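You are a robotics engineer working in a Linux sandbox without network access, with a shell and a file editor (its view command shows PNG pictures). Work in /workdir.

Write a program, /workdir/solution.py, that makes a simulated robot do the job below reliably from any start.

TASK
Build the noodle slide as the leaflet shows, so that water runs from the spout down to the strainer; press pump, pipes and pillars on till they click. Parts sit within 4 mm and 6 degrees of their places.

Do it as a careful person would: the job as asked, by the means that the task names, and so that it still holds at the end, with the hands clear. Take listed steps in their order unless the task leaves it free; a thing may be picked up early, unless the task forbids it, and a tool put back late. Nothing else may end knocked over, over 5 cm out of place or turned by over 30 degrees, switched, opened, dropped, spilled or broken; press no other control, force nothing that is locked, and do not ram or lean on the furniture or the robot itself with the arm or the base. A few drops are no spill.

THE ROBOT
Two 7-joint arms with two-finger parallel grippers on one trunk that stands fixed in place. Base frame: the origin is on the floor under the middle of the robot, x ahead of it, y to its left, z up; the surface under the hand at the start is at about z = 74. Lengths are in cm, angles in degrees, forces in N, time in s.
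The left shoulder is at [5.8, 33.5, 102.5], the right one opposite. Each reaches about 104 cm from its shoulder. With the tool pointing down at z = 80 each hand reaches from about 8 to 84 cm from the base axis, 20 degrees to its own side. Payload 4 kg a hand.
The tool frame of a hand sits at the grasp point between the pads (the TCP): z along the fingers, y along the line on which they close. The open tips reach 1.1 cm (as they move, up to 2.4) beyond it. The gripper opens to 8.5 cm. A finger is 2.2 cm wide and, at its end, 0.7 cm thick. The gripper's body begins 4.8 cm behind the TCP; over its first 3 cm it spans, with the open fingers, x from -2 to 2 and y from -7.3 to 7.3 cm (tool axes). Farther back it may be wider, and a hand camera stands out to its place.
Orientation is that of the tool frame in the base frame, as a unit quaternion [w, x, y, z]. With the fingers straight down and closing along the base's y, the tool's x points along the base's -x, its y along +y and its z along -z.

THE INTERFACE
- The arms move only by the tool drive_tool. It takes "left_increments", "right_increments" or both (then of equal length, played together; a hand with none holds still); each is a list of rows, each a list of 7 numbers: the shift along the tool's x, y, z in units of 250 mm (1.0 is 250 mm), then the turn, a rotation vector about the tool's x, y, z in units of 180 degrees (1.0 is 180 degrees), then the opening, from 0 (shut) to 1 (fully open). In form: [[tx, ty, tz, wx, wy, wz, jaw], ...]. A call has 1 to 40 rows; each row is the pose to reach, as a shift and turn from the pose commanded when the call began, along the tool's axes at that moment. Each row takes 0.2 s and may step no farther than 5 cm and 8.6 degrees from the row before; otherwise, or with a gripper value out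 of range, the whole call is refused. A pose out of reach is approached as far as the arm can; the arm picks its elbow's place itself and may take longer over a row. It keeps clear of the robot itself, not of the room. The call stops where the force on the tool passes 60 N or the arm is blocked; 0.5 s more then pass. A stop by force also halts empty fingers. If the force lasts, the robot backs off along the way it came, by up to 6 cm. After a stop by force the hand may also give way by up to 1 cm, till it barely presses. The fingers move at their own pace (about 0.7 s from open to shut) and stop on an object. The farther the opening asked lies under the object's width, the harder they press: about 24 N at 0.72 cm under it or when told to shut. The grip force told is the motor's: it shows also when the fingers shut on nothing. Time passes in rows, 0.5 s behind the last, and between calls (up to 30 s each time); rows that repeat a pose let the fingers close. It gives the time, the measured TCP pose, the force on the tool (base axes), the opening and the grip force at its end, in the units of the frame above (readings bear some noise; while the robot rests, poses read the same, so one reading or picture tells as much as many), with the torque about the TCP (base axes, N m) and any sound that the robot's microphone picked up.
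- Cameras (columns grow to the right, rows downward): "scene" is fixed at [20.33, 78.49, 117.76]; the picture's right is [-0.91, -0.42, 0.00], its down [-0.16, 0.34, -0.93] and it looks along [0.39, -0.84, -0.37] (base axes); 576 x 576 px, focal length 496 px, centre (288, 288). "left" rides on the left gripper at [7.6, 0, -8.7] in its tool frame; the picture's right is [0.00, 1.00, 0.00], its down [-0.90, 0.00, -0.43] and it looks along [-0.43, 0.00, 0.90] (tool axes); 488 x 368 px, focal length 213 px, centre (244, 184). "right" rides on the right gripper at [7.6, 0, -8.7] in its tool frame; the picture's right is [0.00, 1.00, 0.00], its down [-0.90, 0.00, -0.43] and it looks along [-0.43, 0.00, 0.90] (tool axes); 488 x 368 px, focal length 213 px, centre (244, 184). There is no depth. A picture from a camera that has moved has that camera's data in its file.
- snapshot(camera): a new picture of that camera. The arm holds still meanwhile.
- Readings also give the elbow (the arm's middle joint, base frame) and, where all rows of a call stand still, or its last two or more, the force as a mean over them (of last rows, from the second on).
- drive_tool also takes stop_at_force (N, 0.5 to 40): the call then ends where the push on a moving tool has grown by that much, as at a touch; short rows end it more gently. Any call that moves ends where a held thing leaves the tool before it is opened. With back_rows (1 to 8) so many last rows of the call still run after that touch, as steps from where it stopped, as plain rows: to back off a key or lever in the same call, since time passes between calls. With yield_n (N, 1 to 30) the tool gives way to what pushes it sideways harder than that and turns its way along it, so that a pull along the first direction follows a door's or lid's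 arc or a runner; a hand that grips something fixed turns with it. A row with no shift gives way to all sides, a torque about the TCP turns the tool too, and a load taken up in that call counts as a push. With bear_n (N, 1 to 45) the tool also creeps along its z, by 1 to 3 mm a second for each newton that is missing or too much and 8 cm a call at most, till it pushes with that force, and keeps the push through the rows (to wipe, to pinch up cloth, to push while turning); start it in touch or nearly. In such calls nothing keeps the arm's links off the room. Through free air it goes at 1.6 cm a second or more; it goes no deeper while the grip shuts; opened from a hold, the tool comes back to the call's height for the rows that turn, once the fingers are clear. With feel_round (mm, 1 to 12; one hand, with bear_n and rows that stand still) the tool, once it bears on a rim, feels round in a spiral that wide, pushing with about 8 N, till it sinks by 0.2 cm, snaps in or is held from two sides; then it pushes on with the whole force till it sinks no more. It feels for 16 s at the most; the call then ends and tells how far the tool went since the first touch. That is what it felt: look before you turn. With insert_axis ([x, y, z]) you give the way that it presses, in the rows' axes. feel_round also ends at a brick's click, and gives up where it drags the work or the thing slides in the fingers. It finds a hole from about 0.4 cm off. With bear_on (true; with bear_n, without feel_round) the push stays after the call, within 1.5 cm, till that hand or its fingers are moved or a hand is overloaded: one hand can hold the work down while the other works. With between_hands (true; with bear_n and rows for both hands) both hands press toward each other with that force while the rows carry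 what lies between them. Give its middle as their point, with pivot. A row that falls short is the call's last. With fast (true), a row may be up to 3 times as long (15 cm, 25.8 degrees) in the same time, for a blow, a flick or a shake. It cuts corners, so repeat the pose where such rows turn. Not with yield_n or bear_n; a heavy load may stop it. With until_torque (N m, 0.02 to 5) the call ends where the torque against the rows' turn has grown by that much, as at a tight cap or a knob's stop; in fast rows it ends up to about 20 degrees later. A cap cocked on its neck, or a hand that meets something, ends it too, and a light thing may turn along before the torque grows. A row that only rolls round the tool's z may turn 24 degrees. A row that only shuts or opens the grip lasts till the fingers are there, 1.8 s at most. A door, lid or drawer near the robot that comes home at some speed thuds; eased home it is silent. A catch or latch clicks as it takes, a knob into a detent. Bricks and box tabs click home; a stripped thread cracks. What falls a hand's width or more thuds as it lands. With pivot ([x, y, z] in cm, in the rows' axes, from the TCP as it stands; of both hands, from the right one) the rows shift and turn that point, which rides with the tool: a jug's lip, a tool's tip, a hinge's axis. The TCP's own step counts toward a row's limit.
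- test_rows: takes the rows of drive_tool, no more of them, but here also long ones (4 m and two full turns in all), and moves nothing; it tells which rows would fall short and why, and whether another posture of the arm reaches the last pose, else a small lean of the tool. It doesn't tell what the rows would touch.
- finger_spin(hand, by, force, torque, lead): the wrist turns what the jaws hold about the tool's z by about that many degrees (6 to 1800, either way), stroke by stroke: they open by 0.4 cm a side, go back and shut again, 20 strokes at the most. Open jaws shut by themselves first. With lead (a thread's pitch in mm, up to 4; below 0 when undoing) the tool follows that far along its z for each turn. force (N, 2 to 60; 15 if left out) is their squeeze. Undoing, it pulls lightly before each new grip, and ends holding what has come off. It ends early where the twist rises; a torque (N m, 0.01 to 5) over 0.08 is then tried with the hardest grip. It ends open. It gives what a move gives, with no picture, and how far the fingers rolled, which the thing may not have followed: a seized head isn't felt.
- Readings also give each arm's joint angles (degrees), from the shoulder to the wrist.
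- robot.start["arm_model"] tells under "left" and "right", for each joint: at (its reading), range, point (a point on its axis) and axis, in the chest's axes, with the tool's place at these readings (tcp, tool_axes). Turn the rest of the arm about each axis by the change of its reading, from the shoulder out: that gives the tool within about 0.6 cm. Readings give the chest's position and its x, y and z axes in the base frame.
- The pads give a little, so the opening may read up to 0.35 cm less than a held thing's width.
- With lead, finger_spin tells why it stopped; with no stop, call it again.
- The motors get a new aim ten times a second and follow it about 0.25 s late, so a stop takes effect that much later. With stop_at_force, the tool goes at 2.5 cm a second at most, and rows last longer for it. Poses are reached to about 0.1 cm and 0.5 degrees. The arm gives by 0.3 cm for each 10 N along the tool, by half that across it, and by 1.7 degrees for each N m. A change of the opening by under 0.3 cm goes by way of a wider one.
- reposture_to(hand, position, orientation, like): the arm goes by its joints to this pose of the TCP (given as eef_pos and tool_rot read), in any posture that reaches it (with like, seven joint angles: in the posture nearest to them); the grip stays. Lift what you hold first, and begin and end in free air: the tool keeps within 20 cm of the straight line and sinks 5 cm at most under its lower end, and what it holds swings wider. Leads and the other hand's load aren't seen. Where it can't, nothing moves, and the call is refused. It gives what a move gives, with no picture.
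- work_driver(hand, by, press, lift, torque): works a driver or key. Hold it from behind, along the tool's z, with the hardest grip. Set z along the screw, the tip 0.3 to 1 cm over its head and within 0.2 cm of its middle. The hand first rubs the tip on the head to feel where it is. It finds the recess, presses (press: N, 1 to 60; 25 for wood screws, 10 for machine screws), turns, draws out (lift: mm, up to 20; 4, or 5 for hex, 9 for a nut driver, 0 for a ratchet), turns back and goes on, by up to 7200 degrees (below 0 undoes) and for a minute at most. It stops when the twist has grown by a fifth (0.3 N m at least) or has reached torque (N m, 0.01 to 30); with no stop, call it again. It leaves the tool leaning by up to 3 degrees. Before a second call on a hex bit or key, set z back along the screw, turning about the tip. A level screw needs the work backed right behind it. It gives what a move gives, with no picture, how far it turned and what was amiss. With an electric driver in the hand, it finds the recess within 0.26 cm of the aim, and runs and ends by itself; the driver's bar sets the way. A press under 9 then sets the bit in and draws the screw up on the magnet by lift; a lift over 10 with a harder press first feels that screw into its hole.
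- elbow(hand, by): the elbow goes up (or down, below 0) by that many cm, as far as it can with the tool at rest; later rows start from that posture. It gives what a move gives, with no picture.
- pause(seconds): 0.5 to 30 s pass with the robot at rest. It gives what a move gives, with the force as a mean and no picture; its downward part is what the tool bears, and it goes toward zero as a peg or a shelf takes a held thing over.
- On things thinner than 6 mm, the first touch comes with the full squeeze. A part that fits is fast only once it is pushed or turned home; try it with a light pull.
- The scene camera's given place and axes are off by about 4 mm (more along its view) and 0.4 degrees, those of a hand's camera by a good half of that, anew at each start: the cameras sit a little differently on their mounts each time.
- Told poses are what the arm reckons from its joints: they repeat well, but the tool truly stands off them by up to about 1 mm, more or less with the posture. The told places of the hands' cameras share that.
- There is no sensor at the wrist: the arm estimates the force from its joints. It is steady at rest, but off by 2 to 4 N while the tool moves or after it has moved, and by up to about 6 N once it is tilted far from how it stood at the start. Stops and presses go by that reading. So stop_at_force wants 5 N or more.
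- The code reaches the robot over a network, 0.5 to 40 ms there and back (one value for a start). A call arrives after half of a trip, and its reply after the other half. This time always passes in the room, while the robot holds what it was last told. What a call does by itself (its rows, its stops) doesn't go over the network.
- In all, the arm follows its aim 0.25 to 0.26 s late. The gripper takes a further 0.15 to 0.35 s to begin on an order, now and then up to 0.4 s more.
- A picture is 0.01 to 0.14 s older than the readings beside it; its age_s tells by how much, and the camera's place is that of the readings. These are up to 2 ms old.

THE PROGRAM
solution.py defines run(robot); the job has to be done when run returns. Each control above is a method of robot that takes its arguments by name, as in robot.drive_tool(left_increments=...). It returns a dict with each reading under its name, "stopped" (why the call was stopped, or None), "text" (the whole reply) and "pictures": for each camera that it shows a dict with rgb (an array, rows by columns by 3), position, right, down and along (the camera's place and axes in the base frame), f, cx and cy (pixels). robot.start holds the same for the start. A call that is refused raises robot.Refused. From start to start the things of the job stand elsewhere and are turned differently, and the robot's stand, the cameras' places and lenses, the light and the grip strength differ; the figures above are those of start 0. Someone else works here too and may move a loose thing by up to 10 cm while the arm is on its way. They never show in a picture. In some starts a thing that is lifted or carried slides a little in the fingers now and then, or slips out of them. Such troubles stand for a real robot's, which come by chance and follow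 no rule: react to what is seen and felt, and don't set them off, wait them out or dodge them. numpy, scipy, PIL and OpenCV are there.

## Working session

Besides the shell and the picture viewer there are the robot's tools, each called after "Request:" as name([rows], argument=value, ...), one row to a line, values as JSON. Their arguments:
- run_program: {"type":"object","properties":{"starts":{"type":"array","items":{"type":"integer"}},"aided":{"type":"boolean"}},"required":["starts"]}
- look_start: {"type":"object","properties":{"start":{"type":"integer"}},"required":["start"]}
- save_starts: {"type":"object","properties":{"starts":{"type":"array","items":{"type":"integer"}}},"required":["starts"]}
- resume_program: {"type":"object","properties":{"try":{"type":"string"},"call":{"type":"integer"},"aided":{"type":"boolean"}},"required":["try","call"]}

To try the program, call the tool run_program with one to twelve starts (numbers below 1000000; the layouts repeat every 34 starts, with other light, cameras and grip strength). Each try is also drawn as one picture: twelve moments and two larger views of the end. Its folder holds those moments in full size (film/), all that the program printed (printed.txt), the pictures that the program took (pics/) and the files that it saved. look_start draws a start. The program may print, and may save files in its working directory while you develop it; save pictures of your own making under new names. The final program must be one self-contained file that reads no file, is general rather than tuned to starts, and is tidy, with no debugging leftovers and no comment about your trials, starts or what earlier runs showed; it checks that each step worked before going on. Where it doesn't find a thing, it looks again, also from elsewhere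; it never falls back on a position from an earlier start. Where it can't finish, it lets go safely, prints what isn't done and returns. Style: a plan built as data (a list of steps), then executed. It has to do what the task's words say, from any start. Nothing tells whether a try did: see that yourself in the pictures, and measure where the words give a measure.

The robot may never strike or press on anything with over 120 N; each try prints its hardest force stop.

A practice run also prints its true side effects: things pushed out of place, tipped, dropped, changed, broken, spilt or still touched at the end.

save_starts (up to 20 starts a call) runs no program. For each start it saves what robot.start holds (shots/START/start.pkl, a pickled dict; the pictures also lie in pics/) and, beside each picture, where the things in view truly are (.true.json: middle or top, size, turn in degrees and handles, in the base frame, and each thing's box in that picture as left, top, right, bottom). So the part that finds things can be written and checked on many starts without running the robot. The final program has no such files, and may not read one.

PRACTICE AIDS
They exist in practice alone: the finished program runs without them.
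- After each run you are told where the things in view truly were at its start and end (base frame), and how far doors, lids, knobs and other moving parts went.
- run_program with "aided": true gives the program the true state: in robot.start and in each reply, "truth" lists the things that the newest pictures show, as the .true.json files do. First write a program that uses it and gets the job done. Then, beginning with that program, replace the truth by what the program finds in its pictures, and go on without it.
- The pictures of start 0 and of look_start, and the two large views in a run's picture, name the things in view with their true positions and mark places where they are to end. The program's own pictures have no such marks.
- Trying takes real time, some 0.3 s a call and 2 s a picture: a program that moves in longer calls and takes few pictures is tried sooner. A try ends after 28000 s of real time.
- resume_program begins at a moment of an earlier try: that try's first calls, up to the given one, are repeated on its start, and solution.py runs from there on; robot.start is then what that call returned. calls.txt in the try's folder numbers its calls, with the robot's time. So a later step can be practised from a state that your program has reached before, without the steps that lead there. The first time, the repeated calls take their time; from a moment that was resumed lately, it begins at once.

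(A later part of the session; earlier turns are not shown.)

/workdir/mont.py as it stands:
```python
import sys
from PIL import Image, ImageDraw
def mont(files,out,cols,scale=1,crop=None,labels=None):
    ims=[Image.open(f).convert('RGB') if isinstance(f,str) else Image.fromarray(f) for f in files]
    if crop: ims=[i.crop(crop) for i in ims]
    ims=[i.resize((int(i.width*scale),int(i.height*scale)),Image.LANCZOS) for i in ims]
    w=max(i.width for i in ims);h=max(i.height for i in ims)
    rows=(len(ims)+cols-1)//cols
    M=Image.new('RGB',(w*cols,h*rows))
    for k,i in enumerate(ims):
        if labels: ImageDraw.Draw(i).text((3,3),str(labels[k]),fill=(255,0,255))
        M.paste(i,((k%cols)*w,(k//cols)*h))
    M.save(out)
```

View /workdir/v/a.png

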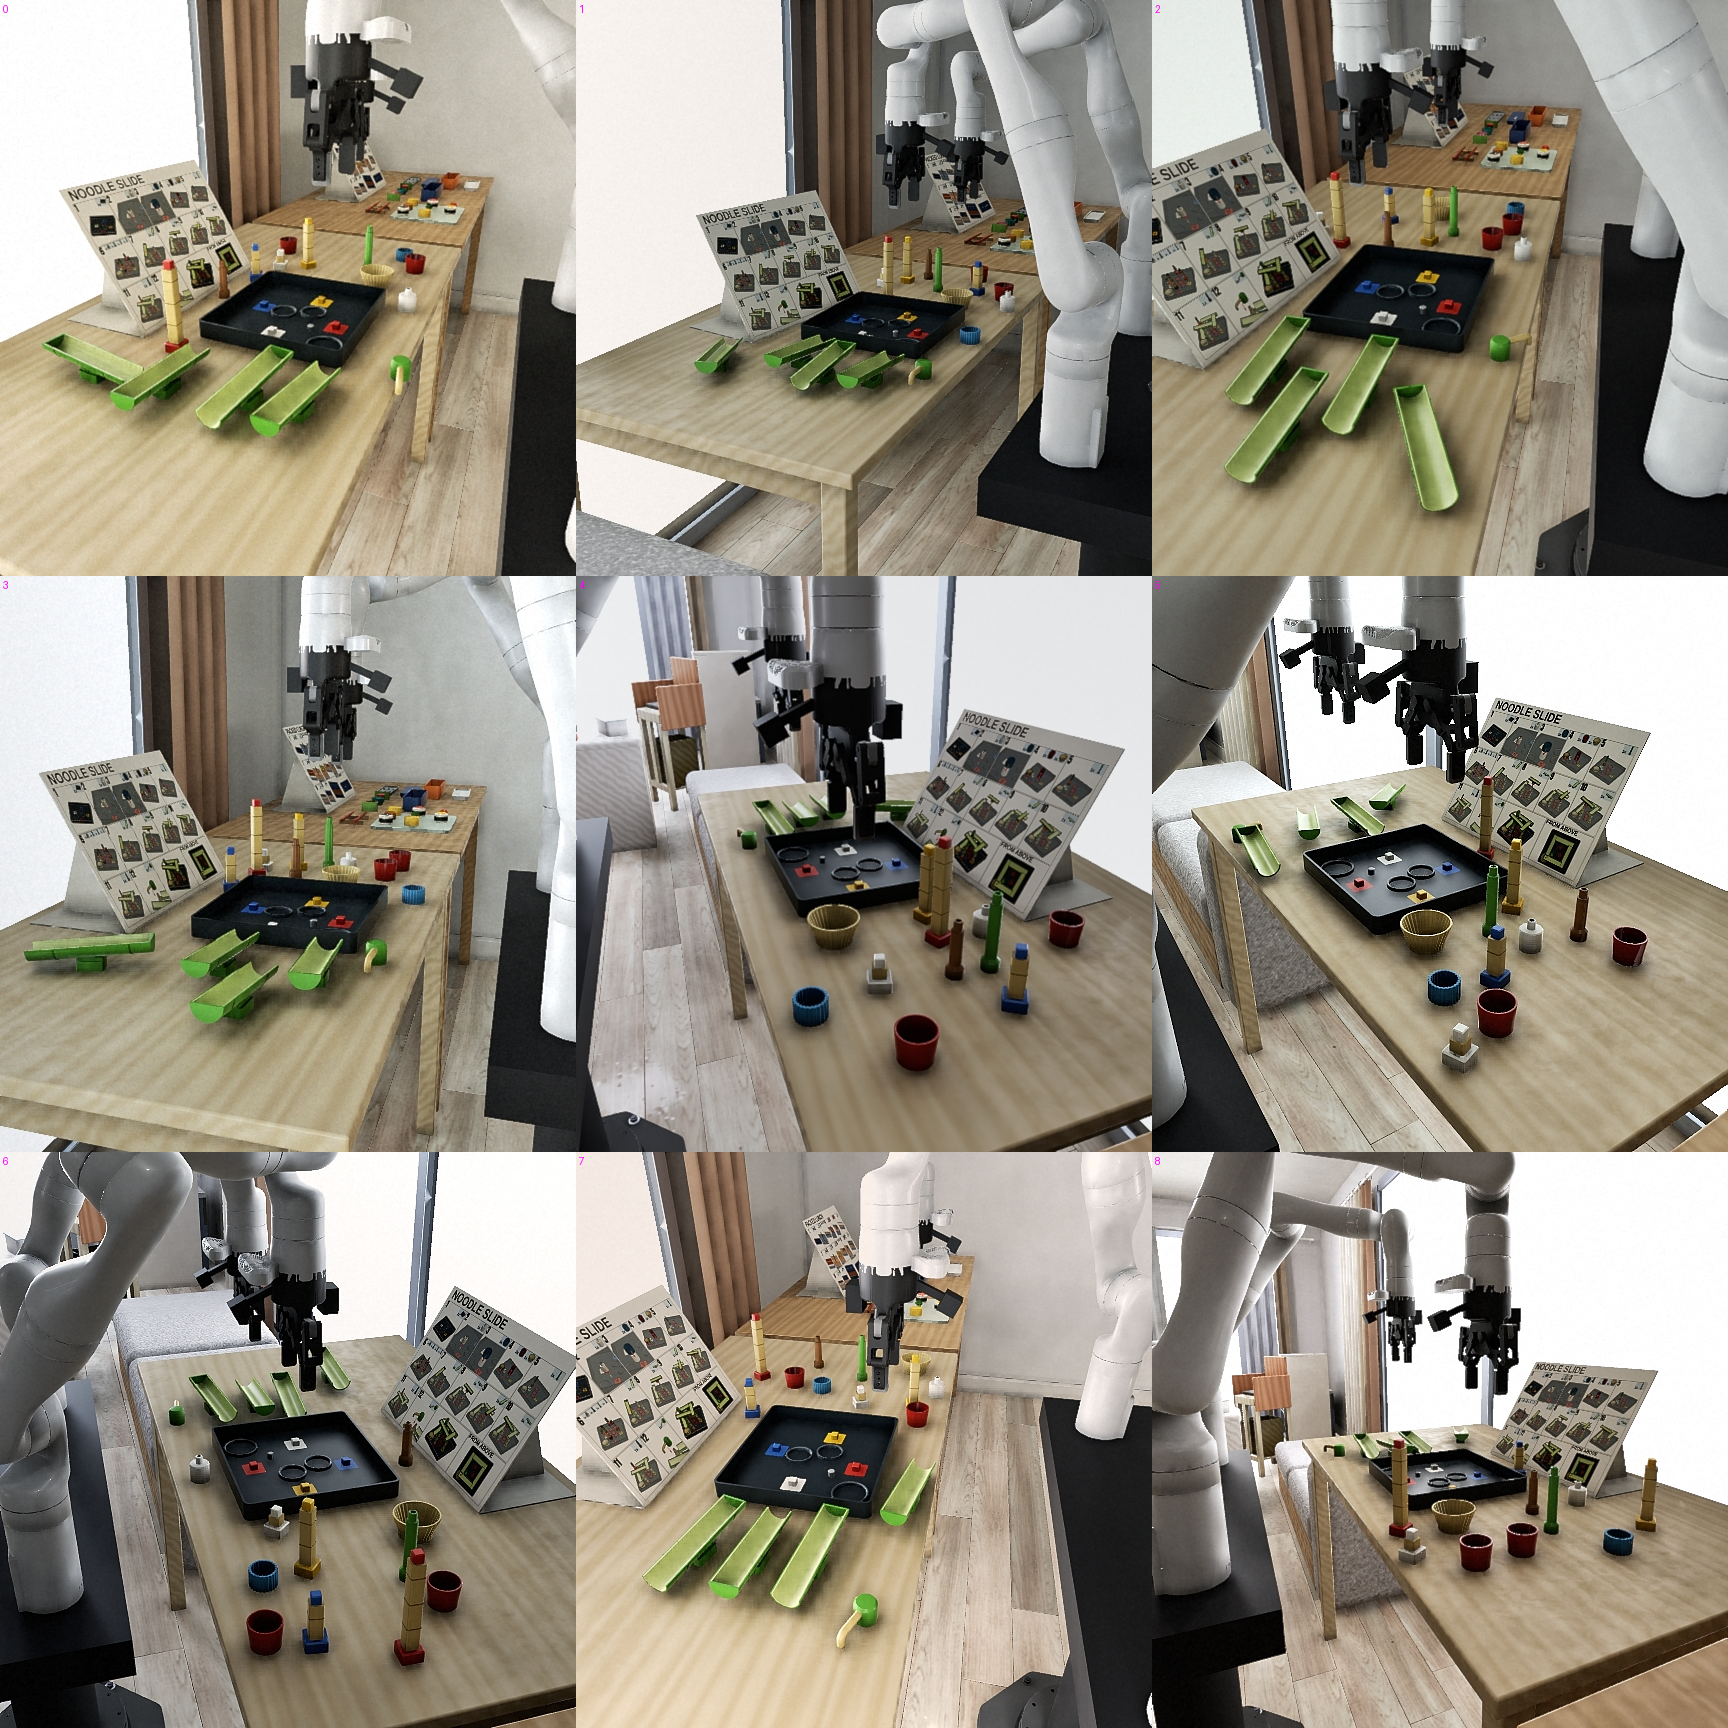

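View /workdir/v/b.png

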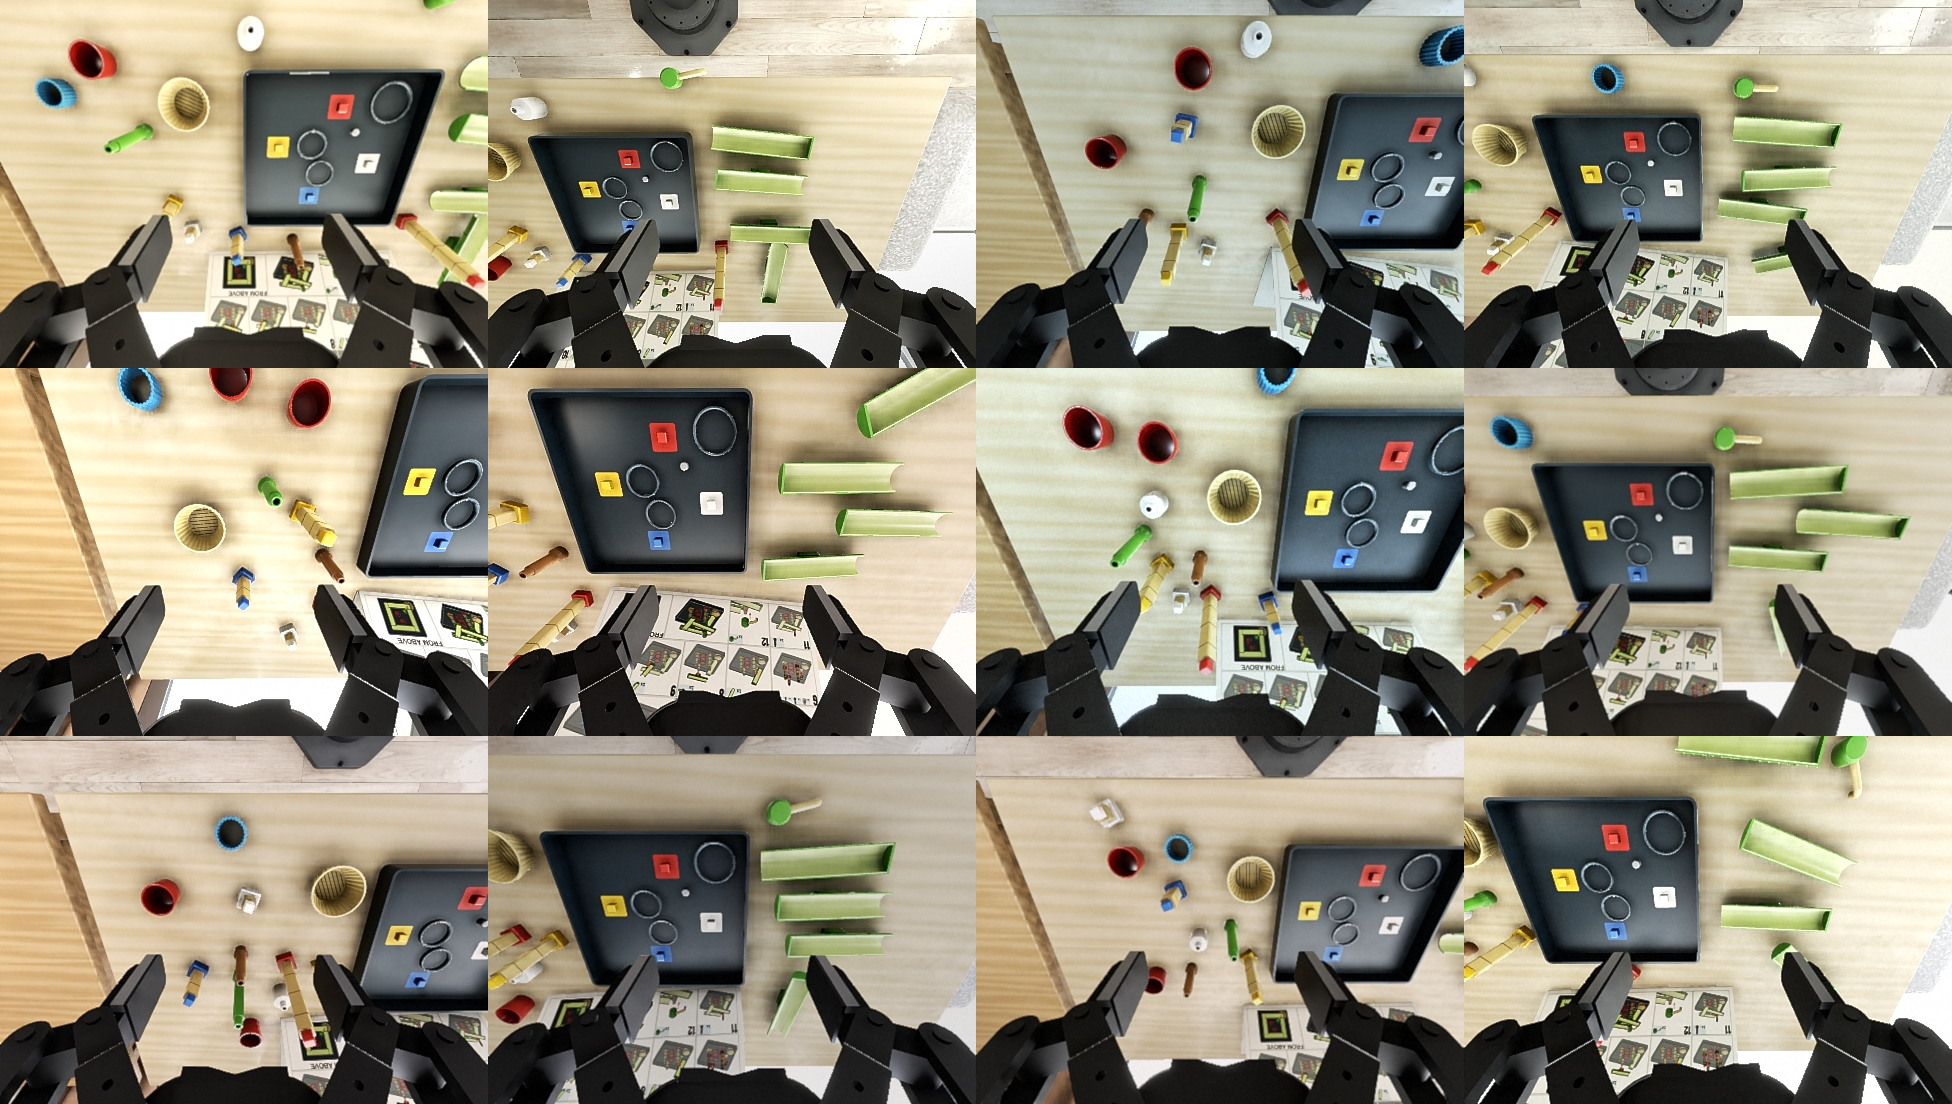

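```bash
cd /workdir; python3 -c "
import json,pickle
for i in range(20):
    T={}
    for c in ['scene','right','left']:
        for t in json.load(open(f'shots/{i}/pics/000_{c}.true.json'))['things']:
            T[(t['name'],tuple(t['centre']))]=t
    s=pickle.load(open(f'shots/{i}/start.pkl','rb'))
    print(i,len(T),'L',s['left_eef_pos'],'R',s['right_eef_pos'],'cam',[round(x) for x in s['pictures']['scene']['position']],round(s['pictures']['scene']['f']),round(s['pictures']['left']['f']),s['chest position'], set(t['foot_top_z'][0] for t in T.values()))
    print('   ','; '.join('%s %.0f,%.0f/%.0f'%(''.join(w[:3] for w in t['name'].split()[-2:]),t['centre'][0],t['centre'][1],t['yaw']) for t in T.values()))
"
```

```text
0 16 L [41.53, 19.63, 107.69] R [51.46, -17.5, 104.0] cam [20, 78, 118] 496 213 [0.0, 0.0, 102.48] {74.0}
    grechu 44,25/-95; grechu 52,25/83; grechu 65,28/-90; grechu 78,30/175; filsle 46,-48/57; watspo 33,12/100; noostr 47,-27/156; relpot 76,-41/156; relpot 41,-40/-26; redpil 71,17/-177; yelpil 67,-32/148; blupil 75,-19/27; whipil 73,-29/11; whipum 38,-17/70; grepip 52,-35/-97; bropip 76,-7/-81
1 16 L [45.16, 8.32, 107.1] R [48.93, -39.25, 100.37] cam [-15, 145, 131] 791 213 [-0.0, -0.0, 102.46] {74.0}
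    grechu 45,22/-93; grechu 54,24/91; grechu 62,19/-96; grechu 76,28/-70; filsle 37,-9/127; watspo 38,16/89; noostr 48,-31/113; relpot 40,-43/46; relpot 51,-57/80; redpil 65,-28/50; yelpil 68,-47/-90; blupil 47,-45/-12; whipil 72,-42/-108; whipum 36,-35/134; grepip 58,-43/-58; bropip 65,-54/122
2 16 L [52.49, 13.96, 102.56] R [52.75, -33.93, 100.2] cam [21, 90, 128] 571 213 [0.0, -0.01, 102.47] {74.0}
    grechu 37,40/118; grechu 49,30/90; grechu 56,41/87; grechu 64,29/91; filsle 38,-47/-27; watspo 30,14/-137; noostr 56,-40/-175; relpot 40,-26/28; relpot 37,-35/-84; redpil 73,-18/-4; yelpil 54,-24/-17; blupil 67,-34/-129; whipil 81,-24/-61; whipum 33,-22/-26; grepip 50,-30/-101; bropip 63,-19/86
3 16 L [43.37, 15.28, 105.28] R [49.43, -22.76, 100.56] cam [16, 126, 116] 765 213 [-0.01, 0.02, 102.47] {74.0}
    grechu 40,29/-86; grechu 48,41/-93; grechu 55,29/-92; grechu 74,33/18; filsle 33,-16/-73; watspo 34,21/88; noostr 48,-20/-77; relpot 41,-31/-98; relpot 40,-40/-133; redpil 68,-24/-140; yelpil 61,-33/-55; blupil 70,-13/23; whipil 68,-30/86; whipum 50,-33/-174; grepip 55,-36/-90; bropip 60,-26/60
4 16 L [53.55, 9.29, 100.77] R [48.87, -39.23, 98.79] cam [31, -94, 119] 554 213 [0.01, -0.0, 102.5] {74.0}
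    grechu 52,23/-85; grechu 59,25/90; grechu 66,28/89; grechu 82,21/-10; filsle 43,-41/-161; watspo 45,18/103; noostr 51,-25/-67; relpot 83,-38/7; relpot 52,-52/138; redpil 66,-31/-70; yelpil 67,-24/-160; blupil 68,-48/-33; whipil 53,-38/162; whipum 73,-31/-160; grepip 69,-40/-85; bropip 64,-40/118
5 16 L [52.69, 13.24, 102.42] R [46.07, -28.82, 103.81] cam [6, -90, 124] 607 213 [-0.01, -0.01, 102.46] {74.0}
    grechu 36,19/-96; grechu 50,27/70; grechu 61,25/-91; grechu 74,33/46; filsle 43,-36/43; watspo 39,33/25; noostr 48,-24/-86; relpot 71,-43/160; relpot 45,-44/-8; redpil 75,-3/-52; yelpil 66,-23/129; blupil 51,-37/-161; whipil 38,-47/112; whipum 61,-33/9; grepip 58,-27/-72; bropip 69,-35/41
6 16 L [45.65, 5.56, 97.87] R [43.89, -32.03, 104.69] cam [14, -131, 148] 791 213 [-0.0, 0.0, 102.49] {74.0}
    grechu 41,21/-81; grechu 50,20/90; grechu 56,18/-94; grechu 70,30/-91; filsle 36,-39/-21; watspo 33,20/82; noostr 63,-34/-8; relpot 60,-51/-174; relpot 33,-52/-99; redpil 51,-59/88; yelpil 44,-38/-43; blupil 40,-54/-99; whipil 42,-27/-137; whipum 33,-6/127; grepip 58,-44/-56; bropip 71,-12/-114
7 16 L [45.64, 5.5, 100.83] R [48.31, -39.91, 99.27] cam [34, 71, 130] 522 213 [-0.01, 0.01, 102.48] {74.0}
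    grechu 42,1/-99; grechu 54,19/83; grechu 62,20/-93; grechu 71,20/77; filsle 69,-39/-51; watspo 45,28/68; noostr 48,-55/11; relpot 76,-40/-6; relpot 44,-28/169; redpil 86,-43/-33; yelpil 46,-35/99; blupil 81,-23/-72; whipil 58,-33/117; whipum 41,-42/-97; grepip 61,-47/-93; bropip 74,-52/153
8 16 L [53.4, 10.15, 102.28] R [50.22, -37.62, 99.9] cam [13, -101, 107] 452 213 [0.0, 0.03, 102.47] {74.0}
    grechu 47,24/-94; grechu 54,20/94; grechu 61,22/-93; grechu 80,28/65; filsle 67,-52/-42; watspo 38,29/124; noostr 47,-33/31; relpot 53,-46/-128; relpot 44,-46/85; redpil 38,-31/125; yelpil 78,-47/-136; blupil 75,-12/160; whipil 36,-40/-59; whipum 75,-33/123; grepip 62,-42/-97; bropip 64,-33/161
9 16 L [42.55, 17.33, 108.87] R [47.49, -26.53, 104.22] cam [18, 88, 116] 483 213 [-0.01, 0.01, 102.47] {74.0}
    grechu 44,35/77; grechu 53,36/93; grechu 62,38/-86; grechu 82,40/-10; filsle 42,-40/-136; watspo 37,10/98; noostr 52,-19/-4; relpot 36,-5/-17; relpot 62,-14/-106; redpil 75,-25/92; yelpil 52,-28/-26; blupil 72,-16/-26; whipil 80,-17/61; whipum 42,-31/-104; grepip 61,-22/-123; bropip 62,-32/124
10 16 L [53.19, 10.88, 98.74] R [48.71, -24.07, 98.29] cam [-11, -162, 132] 791 213 [-0.01, -0.01, 102.49] {74.0}
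    grechu 39,35/113; grechu 50,26/90; grechu 57,28/-84; grechu 72,34/-30; filsle 37,-47/-114; watspo 31,1/157; noostr 49,-24/166; relpot 58,-50/-157; relpot 37,-38/-49; redpil 62,-30/-60; yelpil 52,-33/18; blupil 33,-27/-53; whipil 71,-35/-7; whipum 32,-7/-101; grepip 63,-39/-122; bropip 76,-39/15
11 16 L [44.54, 11.44, 105.76] R [48.26, -24.96, 106.52] cam [-1, 81, 114] 625 213 [-0.0, -0.0, 102.48] {74.0}
    grechu 40,34/-83; grechu 50,39/88; grechu 56,35/-91; grechu 66,35/103; filsle 33,-24/-17; watspo 32,40/74; noostr 65,-24/-165; relpot 38,-40/-111; relpot 63,-35/129; redpil 46,-14/27; yelpil 70,5/-30; blupil 54,-34/-171; whipil 40,-27/-166; whipum 50,-22/99; grepip 56,-20/-102; bropip 53,-41/-58
12 16 L [45.44, 6.68, 107.95] R [55.11, -47.08, 101.39] cam [7, -136, 112] 769 213 [-0.0, 0.0, 102.49] {74.0}
    grechu 34,31/100; grechu 46,19/90; grechu 58,24/-57; grechu 75,23/137; filsle 38,-55/-65; watspo 36,15/-126; noostr 52,-33/-121; relpot 70,-47/108; relpot 32,-18/173; redpil 40,-46/115; yelpil 63,-33/-163; blupil 81,-40/154; whipil 67,-40/-173; whipum 34,-32/-93; grepip 55,-47/-53; bropip 68,-28/16
13 16 L [50.79, 19.44, 101.89] R [47.71, -26.06, 101.6] cam [33, -95, 120] 448 213 [-0.0, -0.02, 102.49] {74.0}
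    grechu 41,38/-93; grechu 50,39/96; grechu 59,34/-87; grechu 71,40/-72; filsle 32,-4/-59; watspo 30,28/-107; noostr 76,-32/-111; relpot 67,-22/87; relpot 32,-15/131; redpil 51,-14/-59; yelpil 70,-9/121; blupil 49,-28/-126; whipil 38,-42/-8; whipum 41,-14/-51; grepip 55,-32/-59; bropip 57,-39/4
14 16 L [45.62, 5.84, 98.82] R [46.37, -34.12, 106.91] cam [12, -97, 114] 479 213 [0.01, -0.01, 102.48] {74.0}
    grechu 44,25/-69; grechu 54,20/90; grechu 60,24/90; grechu 74,29/-142; filsle 37,-12/-115; watspo 70,14/30; noostr 52,-29/-88; relpot 48,-41/155; relpot 61,-28/137; redpil 74,-24/-32; yelpil 43,-32/155; blupil 69,-32/100; whipil 74,-52/-175; whipum 37,-40/107; grepip 58,-39/-79; bropip 63,-46/-155
15 16 L [44.47, 11.89, 107.22] R [47.22, -26.88, 106.89] cam [41, -95, 114] 506 213 [-0.0, 0.01, 102.5] {74.0}
    grechu 56,35/-86; grechu 63,34/89; grechu 73,28/-80; grechu 86,37/67; filsle 65,-24/136; watspo 49,32/84; noostr 47,-10/4; relpot 68,-46/161; relpot 87,-40/-32; redpil 56,-24/155; yelpil 50,-22/-157; blupil 69,-38/-105; whipil 75,-25/-17; whipum 56,-33/94; grepip 66,-32/-69; bropip 77,-35/72
16 16 L [44.67, 10.77, 105.06] R [46.16, -28.69, 103.71] cam [35, -100, 124] 441 213 [0.01, 0.02, 102.48] {74.0}
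    grechu 51,25/-80; grechu 59,25/90; grechu 66,28/-90; grechu 80,36/23; filsle 85,-40/-36; watspo 42,22/100; noostr 50,-28/-70; relpot 65,-31/-4; relpot 43,-40/-125; redpil 43,-47/-72; yelpil 78,-23/-84; blupil 51,-39/-66; whipil 43,8/14; whipum 42,-14/-9; grepip 68,-42/-79; bropip 58,-40/167
17 16 L [43.33, 15.23, 106.27] R [42.67, -17.32, 108.05] cam [16, 94, 109] 542 213 [-0.01, 0.02, 102.48] {74.0}
    grechu 46,40/-93; grechu 54,34/87; grechu 67,36/-86; grechu 78,41/-104; filsle 40,-15/82; watspo 37,19/92; noostr 51,-17/180; relpot 66,-22/150; relpot 51,-35/-179; redpil 65,-12/-69; yelpil 79,-27/-142; blupil 76,-14/-43; whipil 64,-39/-155; whipum 44,-27/-15; grepip 58,-32/-58; bropip 67,-28/-79
18 16 L [54.28, 2.73, 106.77] R [40.33, -48.02, 108.77] cam [0, -86, 127] 524 213 [0.01, -0.02, 102.49] {74.0}
    grechu 48,14/-86; grechu 58,14/96; grechu 40,17/-88; grechu 75,16/18; filsle 44,-45/-92; watspo 43,-8/103; noostr 56,-42/39; relpot 71,-59/21; relpot 47,-53/-133; redpil 60,-55/76; yelpil 90,-38/-29; blupil 78,-45/99; whipil 67,-42/52; whipum 45,-34/-112; grepip 70,-51/-80; bropip 54,-61/-151
19 16 L [43.99, 13.43, 106.73] R [48.32, -24.9, 100.47] cam [21, -94, 114] 517 213 [0.01, -0.02, 102.47] {74.0}
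    grechu 41,24/-97; grechu 49,25/90; grechu 57,27/-94; grechu 74,33/150; filsle 33,-16/-115; watspo 32,24/-71; noostr 53,-28/79; relpot 34,-48/-49; relpot 68,-44/12; redpil 63,-28/161; yelpil 44,-43/-19; blupil 50,-39/95; whipil 41,-24/126; whipum 33,-8/-127; grepip 62,-35/-96; bropip 33,-32/134
```

```bash
cd /workdir; cat > util.py <<'E'
import numpy as np, json, cv2
from PIL import Image
def load(path):
    d=json.load(open(path.replace('.png','.json')))
    d['rgb']=np.array(Image.open(path).convert('RGB'))
    for k in ['position','right','down','along']: d[k]=np.array(d[k],float)
    return d
def ray(c,u,v):
    return c['along']+c['right']*(u-c['cx'])/c['f']+c['down']*(v-c['cy'])/c['f']
def onz(c,u,v,z):
    r=ray(c,u,v); return c['position']+r*(z-c['position'][2])/r[2]
def proj(c,P):
    d=np.asarray(P,float)-c['position']; z=d@c['along']
    return np.stack([c['cx']+c['f']*(d@c['right'])/z,c['cy']+c['f']*(d@c['down'])/z],-1)
def tri(obs):
    A=np.zeros((3,3));b=np.zeros(3)
    for c,u,v in obs:
        r=ray(c,u,v);r=r/np.linalg.norm(r);M=np.eye(3)-np.outer(r,r);A+=M;b+=M@c['position']
    return np.linalg.solve(A,b)
E
python3 -c "
from util import *
s=load('shots/0/pics/000_scene.png');r=load('shots/0/pics/000_right.png')
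print(onz(s,138,338,74),onz(r,209,252,74))
for x in [85,90,95,100]:
  for u,v in [(60,190),(195,161)]:
    d=ray(s,u,v);print(x,s['position']+d*(x-s['position'][0])/d[0])
for u,v in [(341,107),(278,147),(309,196),(367,163),(355,132),(391,102),(312,144),(319,174)]: print(onz(r,u,v,74.5))
for u,v in [(244,71),(443,69),(401,226),(247,225)]: print(onz(r,u,v,77.5))
"
```

```text
[81.51709218 14.71864797 74.        ] [ 80.03226877 -25.75860757  74.        ]
85 [ 85.          23.66380234 103.22543297]
85 [ 85.         -12.35035357 103.32532742]
90 [ 90.          19.42488184 102.10168417]
90 [ 90.         -19.37373022 102.20930202]
95 [ 95.          15.18596135 100.97793536]
95 [ 95.         -26.39710687 101.09327662]
100 [100.          10.94704085  99.85418656]
100 [100.         -33.42048352  99.97725121]
[47.56351939 -1.03261505 74.5       ]
[ 54.48620593 -11.23328976  74.5       ]
[64.69806192 -4.2179174  74.5       ]
[57.59179649  5.85081529 74.5       ]
[51.76364524  2.27592341 74.5       ]
[46.77297479  7.20522958 74.5       ]
[53.92944128 -5.07644664 74.5       ]
[59.84526641 -2.91007058 74.5       ]
[ 42.30869321 -17.46407824  77.5       ]
[42.05653633 11.50807308 77.5       ]
[69.95052295 14.19380163 77.5       ]
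[ 69.68969637 -16.86710866  77.5       ]
```

```bash
cd /workdir; mkdir -p dev; cat > dev/base.py <<'E'
import numpy as np, cv2, json, pickle
from scipy.spatial.transform import Rotation as Rot

def quat2R(q):
    return Rot.from_quat([q[1], q[2], q[3], q[0]]).as_matrix()
def R2quat(R):
    x, y, z, w = Rot.from_matrix(R).as_quat()
    return [float(w), float(x), float(y), float(z)]
def rz(a): return Rot.from_euler('z', a, degrees=True).as_matrix()
def ry(a): return Rot.from_euler('y', a, degrees=True).as_matrix()
def rx(a): return Rot.from_euler('x', a, degrees=True).as_matrix()
DOWN = np.diag([-1., 1., -1.])
CAM = np.array([7.6, 0, -8.7])
def down(yaw=0, pitch=0):
    return rz(yaw) @ ry(-pitch) @ DOWN

class Bot:
    def __init__(s, robot):
        s.r = robot; s.last = dict(robot.start)
        s.jaw = {h: min(1., s.last[h + '_grip_width'] / 8.5) for h in ('left', 'right')}
    def take(s, rep):
        s.last.update(rep); return rep
    def pose(s, h):
        return np.array(s.last[h + '_eef_pos'], float), quat2R(s.last[h + '_tool_rot'])
    def rows(s, h, way, jaw, step=4.5, turn=8.0):
        p0, R0 = s.pose(h); p, R = p0, R0; out = []
        for q, S in way:
            q = np.array(q, float)
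            w = Rot.from_matrix(R.T @ S).as_rotvec()
            n = max(1, int(np.ceil(max(np.linalg.norm(q - p) / step, np.degrees(np.linalg.norm(w)) / turn))))
            for k in range(1, n + 1):
                out.append((p + (q - p) * k / n, R @ Rot.from_rotvec(w * k / n).as_matrix()))
            p, R = q, S
        return out
    def go(s, h, p, R=None, jaw=None, step=4.5, turn=8.0, hold=0, **kw):
        if R is None: R = s.pose(h)[1]
        if jaw is not None: s.jaw[h] = jaw
        poses = s.rows(h, [(p, R)], jaw, step, turn); poses += [poses[-1]] * hold
        while poses:
            p0, R0 = s.pose(h)
            rows = [[*(R0.T @ (q - p0) / 25), *(Rot.from_matrix(R0.T @ S).as_rotvec() / np.pi), s.jaw[h]] for q, S in poses[:40]]
            poses = poses[40:]
            rep = s.take(s.r.drive_tool(**{h + '_increments': [[float(x) for x in r] for r in rows]}, **kw))
            if rep['stopped']: print('stopped:', rep['stopped']); break
        return rep
    def rel(s, h, rows, **kw):
        s.jaw[h] = rows[-1][6]
        return s.take(s.r.drive_tool(**{h + '_increments': [[float(x) for x in r] for r in rows]}, **kw))
    def snap(s, cam):
        rep = s.take(s.r.snapshot(camera=cam)); return rep['pictures'][cam]
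E
cat > dev/e1.py <<'E'
def run(robot):
    b = Bot(robot)
    print(robot.start.keys()); print(robot.start.get('truth'))
    rep = b.go('left', [40, 35, 110], down())
    print(rep.keys(), rep['text'], list(rep['pictures']))
    R = down(0, 45)
    n = np.array([-0.9, 0, 0.43]); up = np.array([0.43, 0, 0.9])
    o = np.array([80.8, -5.5, 74.])
    b.go('right', [62, -5, 104], R)
    for hgt in (23.5, 15, 7.5):
        ys = (-15, -7.5, 0, 7.5, 15)
        if hgt == 15: ys = ys[::-1]
        for y in ys:
            c = o + up * (hgt+1.5) + np.array([0.037 * y, y, 0]) + n * 15
            p = c - R @ CAM
            p[2] = max(p[2], 86.5)
            rep = b.go('right', p, R)
            print(p, rep['right_eef_pos'], rep['t'])
            b.snap('right')
E
cat dev/base.py dev/e1.py > solution.py
```

```text
(no output)
```

Request:
run_program(starts=[0], aided=true)

```text
start 0: the program ran to its end; ended at 26 s after 32 calls; force stops 0; side effects: none; picture: runs/003_start0/film.png
truly, at the start (base frame, cm): green chute middle [43.9, 25.0, 76.4], turned -95.0 degrees; green chute middle [51.9, 25.4, 76.4], turned 83.0 degrees; green chute middle [64.8, 28.3, 76.4], turned -90.0 degrees; green chute middle [77.9, 29.8, 76.4], turned 175.0 degrees; blue filter sleeve middle [45.6, -48.0, 75.4], turned 57.0 degrees; water spout middle [32.8, 11.6, 75.6], turned 100.0 degrees; noodle strainer middle [47.4, -27.0, 76.0], turned 156.0 degrees; red relish pot middle [76.4, -41.1, 76.0], turned 156.0 degrees; red relish pot middle [41.2, -40.0, 76.0], turned -26.0 degrees; red pillar middle [71.2, 16.9, 82.4], turned -177.0 degrees; yellow pillar middle [66.8, -32.4, 80.4], turned 148.0 degrees; blue pillar middle [74.8, -19.2, 78.4], turned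 27.0 degrees; white pillar middle [73.0, -29.0, 76.4], turned 11.0 degrees; little white pump middle [37.9, -16.7, 76.4], turned 70.0 degrees; long green pipe middle [51.9, -35.3, 79.9], turned -97.0 degrees; short brown pipe middle [76.2, -6.8, 78.3], turned -81.0 degrees
truly, at the end (base frame, cm): green chute middle [43.9, 25.0, 76.4], turned -95.0 degrees; green chute middle [51.9, 25.4, 76.4], turned 83.0 degrees; green chute middle [64.8, 28.3, 76.4], turned -90.0 degrees; green chute middle [77.9, 29.8, 76.4], turned 175.0 degrees; blue filter sleeve middle [45.6, -48.0, 75.4], turned 57.0 degrees; water spout middle [32.8, 11.6, 75.6], turned 100.0 degrees; noodle strainer middle [47.4, -27.0, 76.0], turned 156.0 degrees; red relish pot middle [76.4, -41.1, 76.0], turned 156.0 degrees; red relish pot middle [41.2, -40.0, 76.0], turned -26.0 degrees; red pillar middle [71.2, 16.9, 82.4], turned -177.0 degrees; yellow pillar middle [66.8, -32.4, 80.4], turned 148.0 degrees; blue pillar middle [74.8, -19.2, 78.4], turned 27.0 degrees; white pillar middle [73.0, -29.0, 76.4], turned 11.0 degrees; little white pump middle [37.9, -16.7, 76.4], turned 70.0 degrees; long green pipe middle [51.9, -35.3, 79.9], turned -97.0 degrees; short brown pipe middle [76.2, -6.8, 78.3], turned -81.0 degrees
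lt': 0, 'foot_top_z': [74.0, 78.8]}, {'name': 'long green pipe', 'centre': [51.9, -35.3, 79.9], 'size': [2.7, 2.7, 11.8], 'yaw': -97.0, 'tilt': 0, 'foot_top_z': [74.0, 85.8]}, {'name': 'short brown pipe', 'centre': [76.2, -6.8, 78.3], 'size': [2.7, 2.7, 8.6], 'yaw': -81.0, 'tilt': 0, 'foot_top_z': [74.0, 82.6]}]
dict_keys(['stopped', 'text', 't', 'left_eef_pos', 'left_tool_rot', 'left_force', 'left_wrist_torque', 'left_grip_width', 'left_grip_force', 'left_joint angles', 'left_elbow', 'right_eef_pos', 'right_tool_rot', 'right_force', 'right_wrist_torque', 'right_grip_width', 'right_grip_force', 'right_joint angles', 'right_elbow', "left joints allow a turn about the tool's z of", 'chest position', 'chest axes', 'truth', 'pictures']) t: 2.1
left_eef_pos: [40.03, 34.94, 110.01]
left_tool_rot: [0.001, 0.0, 1.0, 0.0]
left_force: [-0.5, 1.1, -2.3]
left_wrist_torque: [-0.34, -0.19, -0.08]
left_grip_width: 8.52
left_grip_force: 0.1
left_joint angles: [-63.6, 14.7, -75.6, 91.0, 14.3, 85.3, 167.4]
left_elbow: [9.59, 42.5, 143.29]
right_eef_pos: [51.47, -17.49, 104.0]
right_tool_rot: [-0.001, 0.001, 1.0, 0.0]
right_force: [0.0, -2.0, -0.7]
right_wrist_torque: [0.32, -0.04, 0.08]
right_grip_width: 8.52
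right_grip_force: 0.0
right_joint angles: [-8.2, 31.1, -46.8, 75.5, 22.3, 82.7, 142.8]
right_elbow: [27.0, -36.81, 138.8]
left joints allow a turn about the tool's z of: [50.0, -350.0]
chest position: [0.0, 0.0, 102.48]
chest axes: [[1.0, 0.0, 0.0], [0.0, 1.0, 0.0], [0.0, 0.0, 1.0]] []
[ 89.02084053 -20.5        102.17218254] [89.1, -20.52, 102.14] 6.0
[ 89.29834053 -13.         102.17218254] [89.33, -13.07, 102.39] 7.7
[ 89.57584053  -5.5        102.17218254] [89.51, -5.52, 102.15] 8.7
[ 89.85334053   2.         102.17218254] [89.65, 1.06, 102.08] 10.3
[ 90.13084053   9.5        102.17218254] [89.56, 1.43, 102.05] 12.1
[86.47584053  9.5        94.52218254] [86.39, 9.53, 94.46] 13.5
[86.19834053  2.         94.52218254] [86.34, 2.15, 94.41] 15.4
[85.92084053 -5.5        94.52218254] [85.85, -5.44, 94.61] 16.4
[ 85.64334053 -13.          94.52218254] [85.59, -13.08, 94.55] 17.5
[ 85.36584053 -20.5         94.52218254] [85.44, -20.48, 94.51] 18.5
[ 82.14084053 -20.5         87.77218254] [82.23, -20.56, 87.78] 20.2
[ 82.41834053 -13.          87.77218254] [82.33, -13.17, 87.81] 21.9
[82.69584053 -5.5        87.77218254] [82.67, -5.5, 87.76] 22.9
[82.97334053  2.         87.77218254] [82.91, 2.13, 87.79] 24.6
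[83.25084053  9.5        87.77218254] [83.22, 9.47, 87.75] 25.5
```

```bash
cd /workdir; ls runs/003_start0 runs/003_start0/pics | head -70; cat runs/003_start0/calls.txt | cut -c1-200 | head -5; python3 -c "
from mont import *
import glob,numpy as np
fs=sorted(glob.glob('runs/003_start0/pics/*right.png'))
print(fs)
ims=[np.array(Image.open(f).convert('RGB'))[::-1,::-1].copy() for f in fs]
mont(ims,'v/a.png',4,labels=range(len(ims)))
"
```

```text
runs/003_start0:
calls.txt
film
film.png
pics
printed.txt
solution.py

runs/003_start0/pics:
000_left.json
000_left.png
000_right.json
000_right.png
000_scene.json
000_scene.png
005_right.json
005_right.png
007_right.json
007_right.png
009_right.json
009_right.png
011_right.json
011_right.png
014_right.json
014_right.png
016_right.json
016_right.png
018_right.json
018_right.png
020_right.json
020_right.png
023_right.json
023_right.png
025_right.json
025_right.png
027_right.json
027_right.png
029_right.json
029_right.png
032_right.json
032_right.png
034_right.json
034_right.png
036_right.json
036_right.png
1 2.1 s drive_tool
2 4.0 s drive_tool
3 6.0 s drive_tool
4 6.0 s snapshot
5 7.7 s drive_tool
['runs/003_start0/pics/000_right.png', 'runs/003_start0/pics/005_right.png', 'runs/003_start0/pics/007_right.png', 'runs/003_start0/pics/009_right.png', 'runs/003_start0/pics/011_right.png', 'runs/003_start0/pics/014_right.png', 'runs/003_start0/pics/016_right.png', 'runs/003_start0/pics/018_right.png', 'runs/003_start0/pics/020_right.png', 'runs/003_start0/pics/023_right.png', 'runs/003_start0/pics/025_right.png', 'runs/003_start0/pics/027_right.png', 'runs/003_start0/pics/029_right.png', 'runs/003_start0/pics/032_right.png', 'runs/003_start0/pics/034_right.png', 'runs/003_start0/pics/036_right.png']
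```

View /workdir/v/a.png

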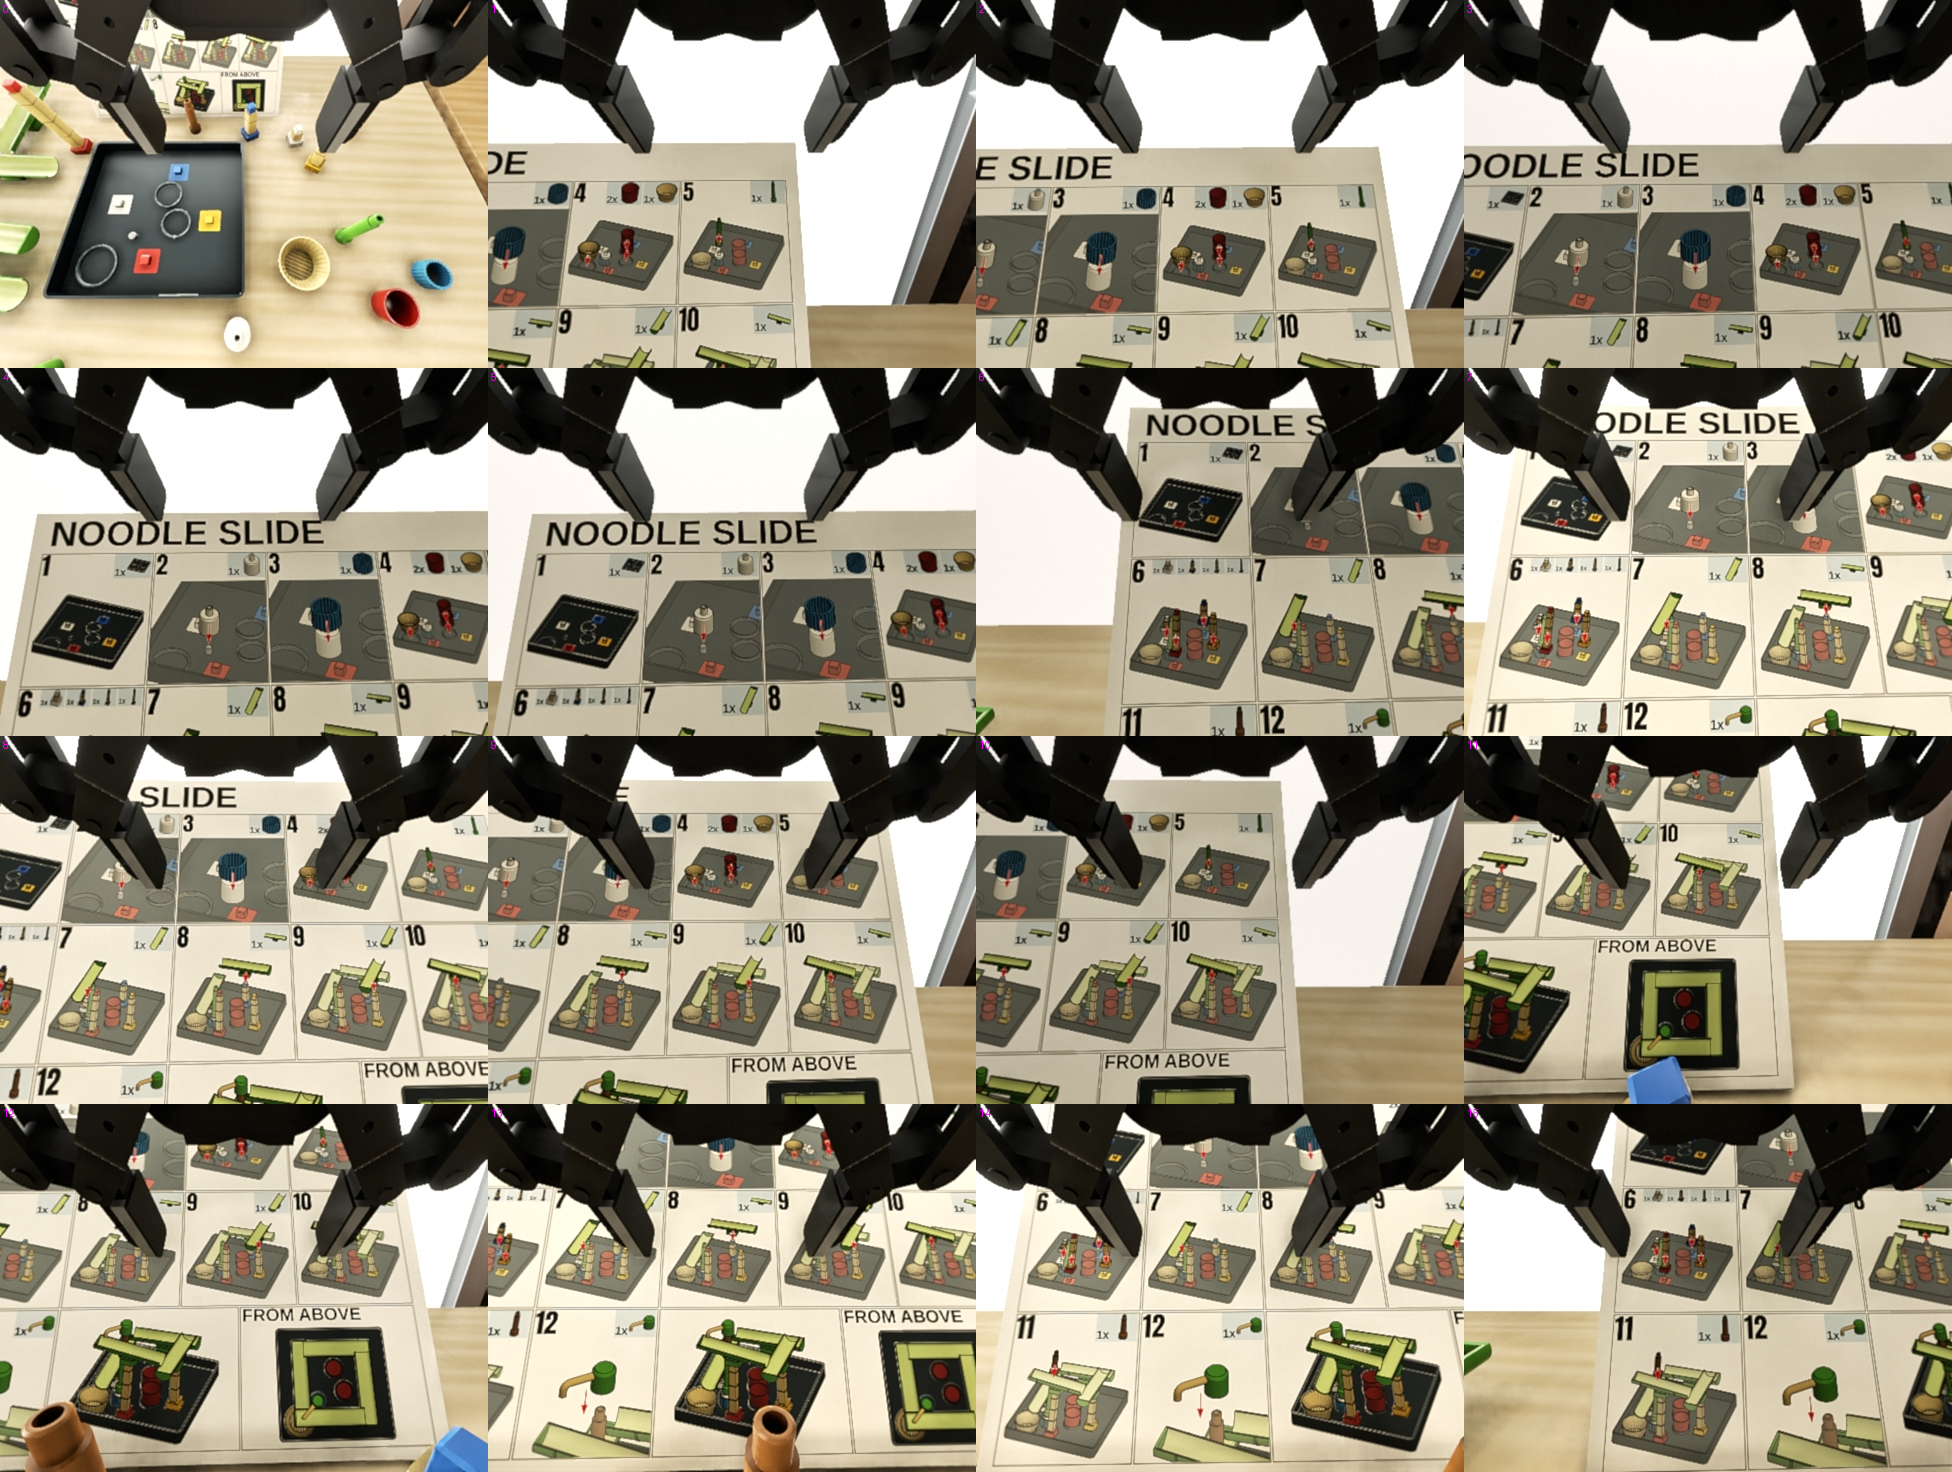

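```bash
cd /workdir; python3 -c "
from mont import *
import glob,numpy as np
fs=sorted(glob.glob('runs/003_start0/pics/*right.png'))
ims=[np.array(Image.open(f).convert('RGB'))[::-1,::-1].copy() for f in fs]
mont([ims[12][200:350,60:420],ims[14][200:365,30:480],ims[9][185:325,0:420]],'v/a.png',1,4)
"
```

```text
(no output)
```

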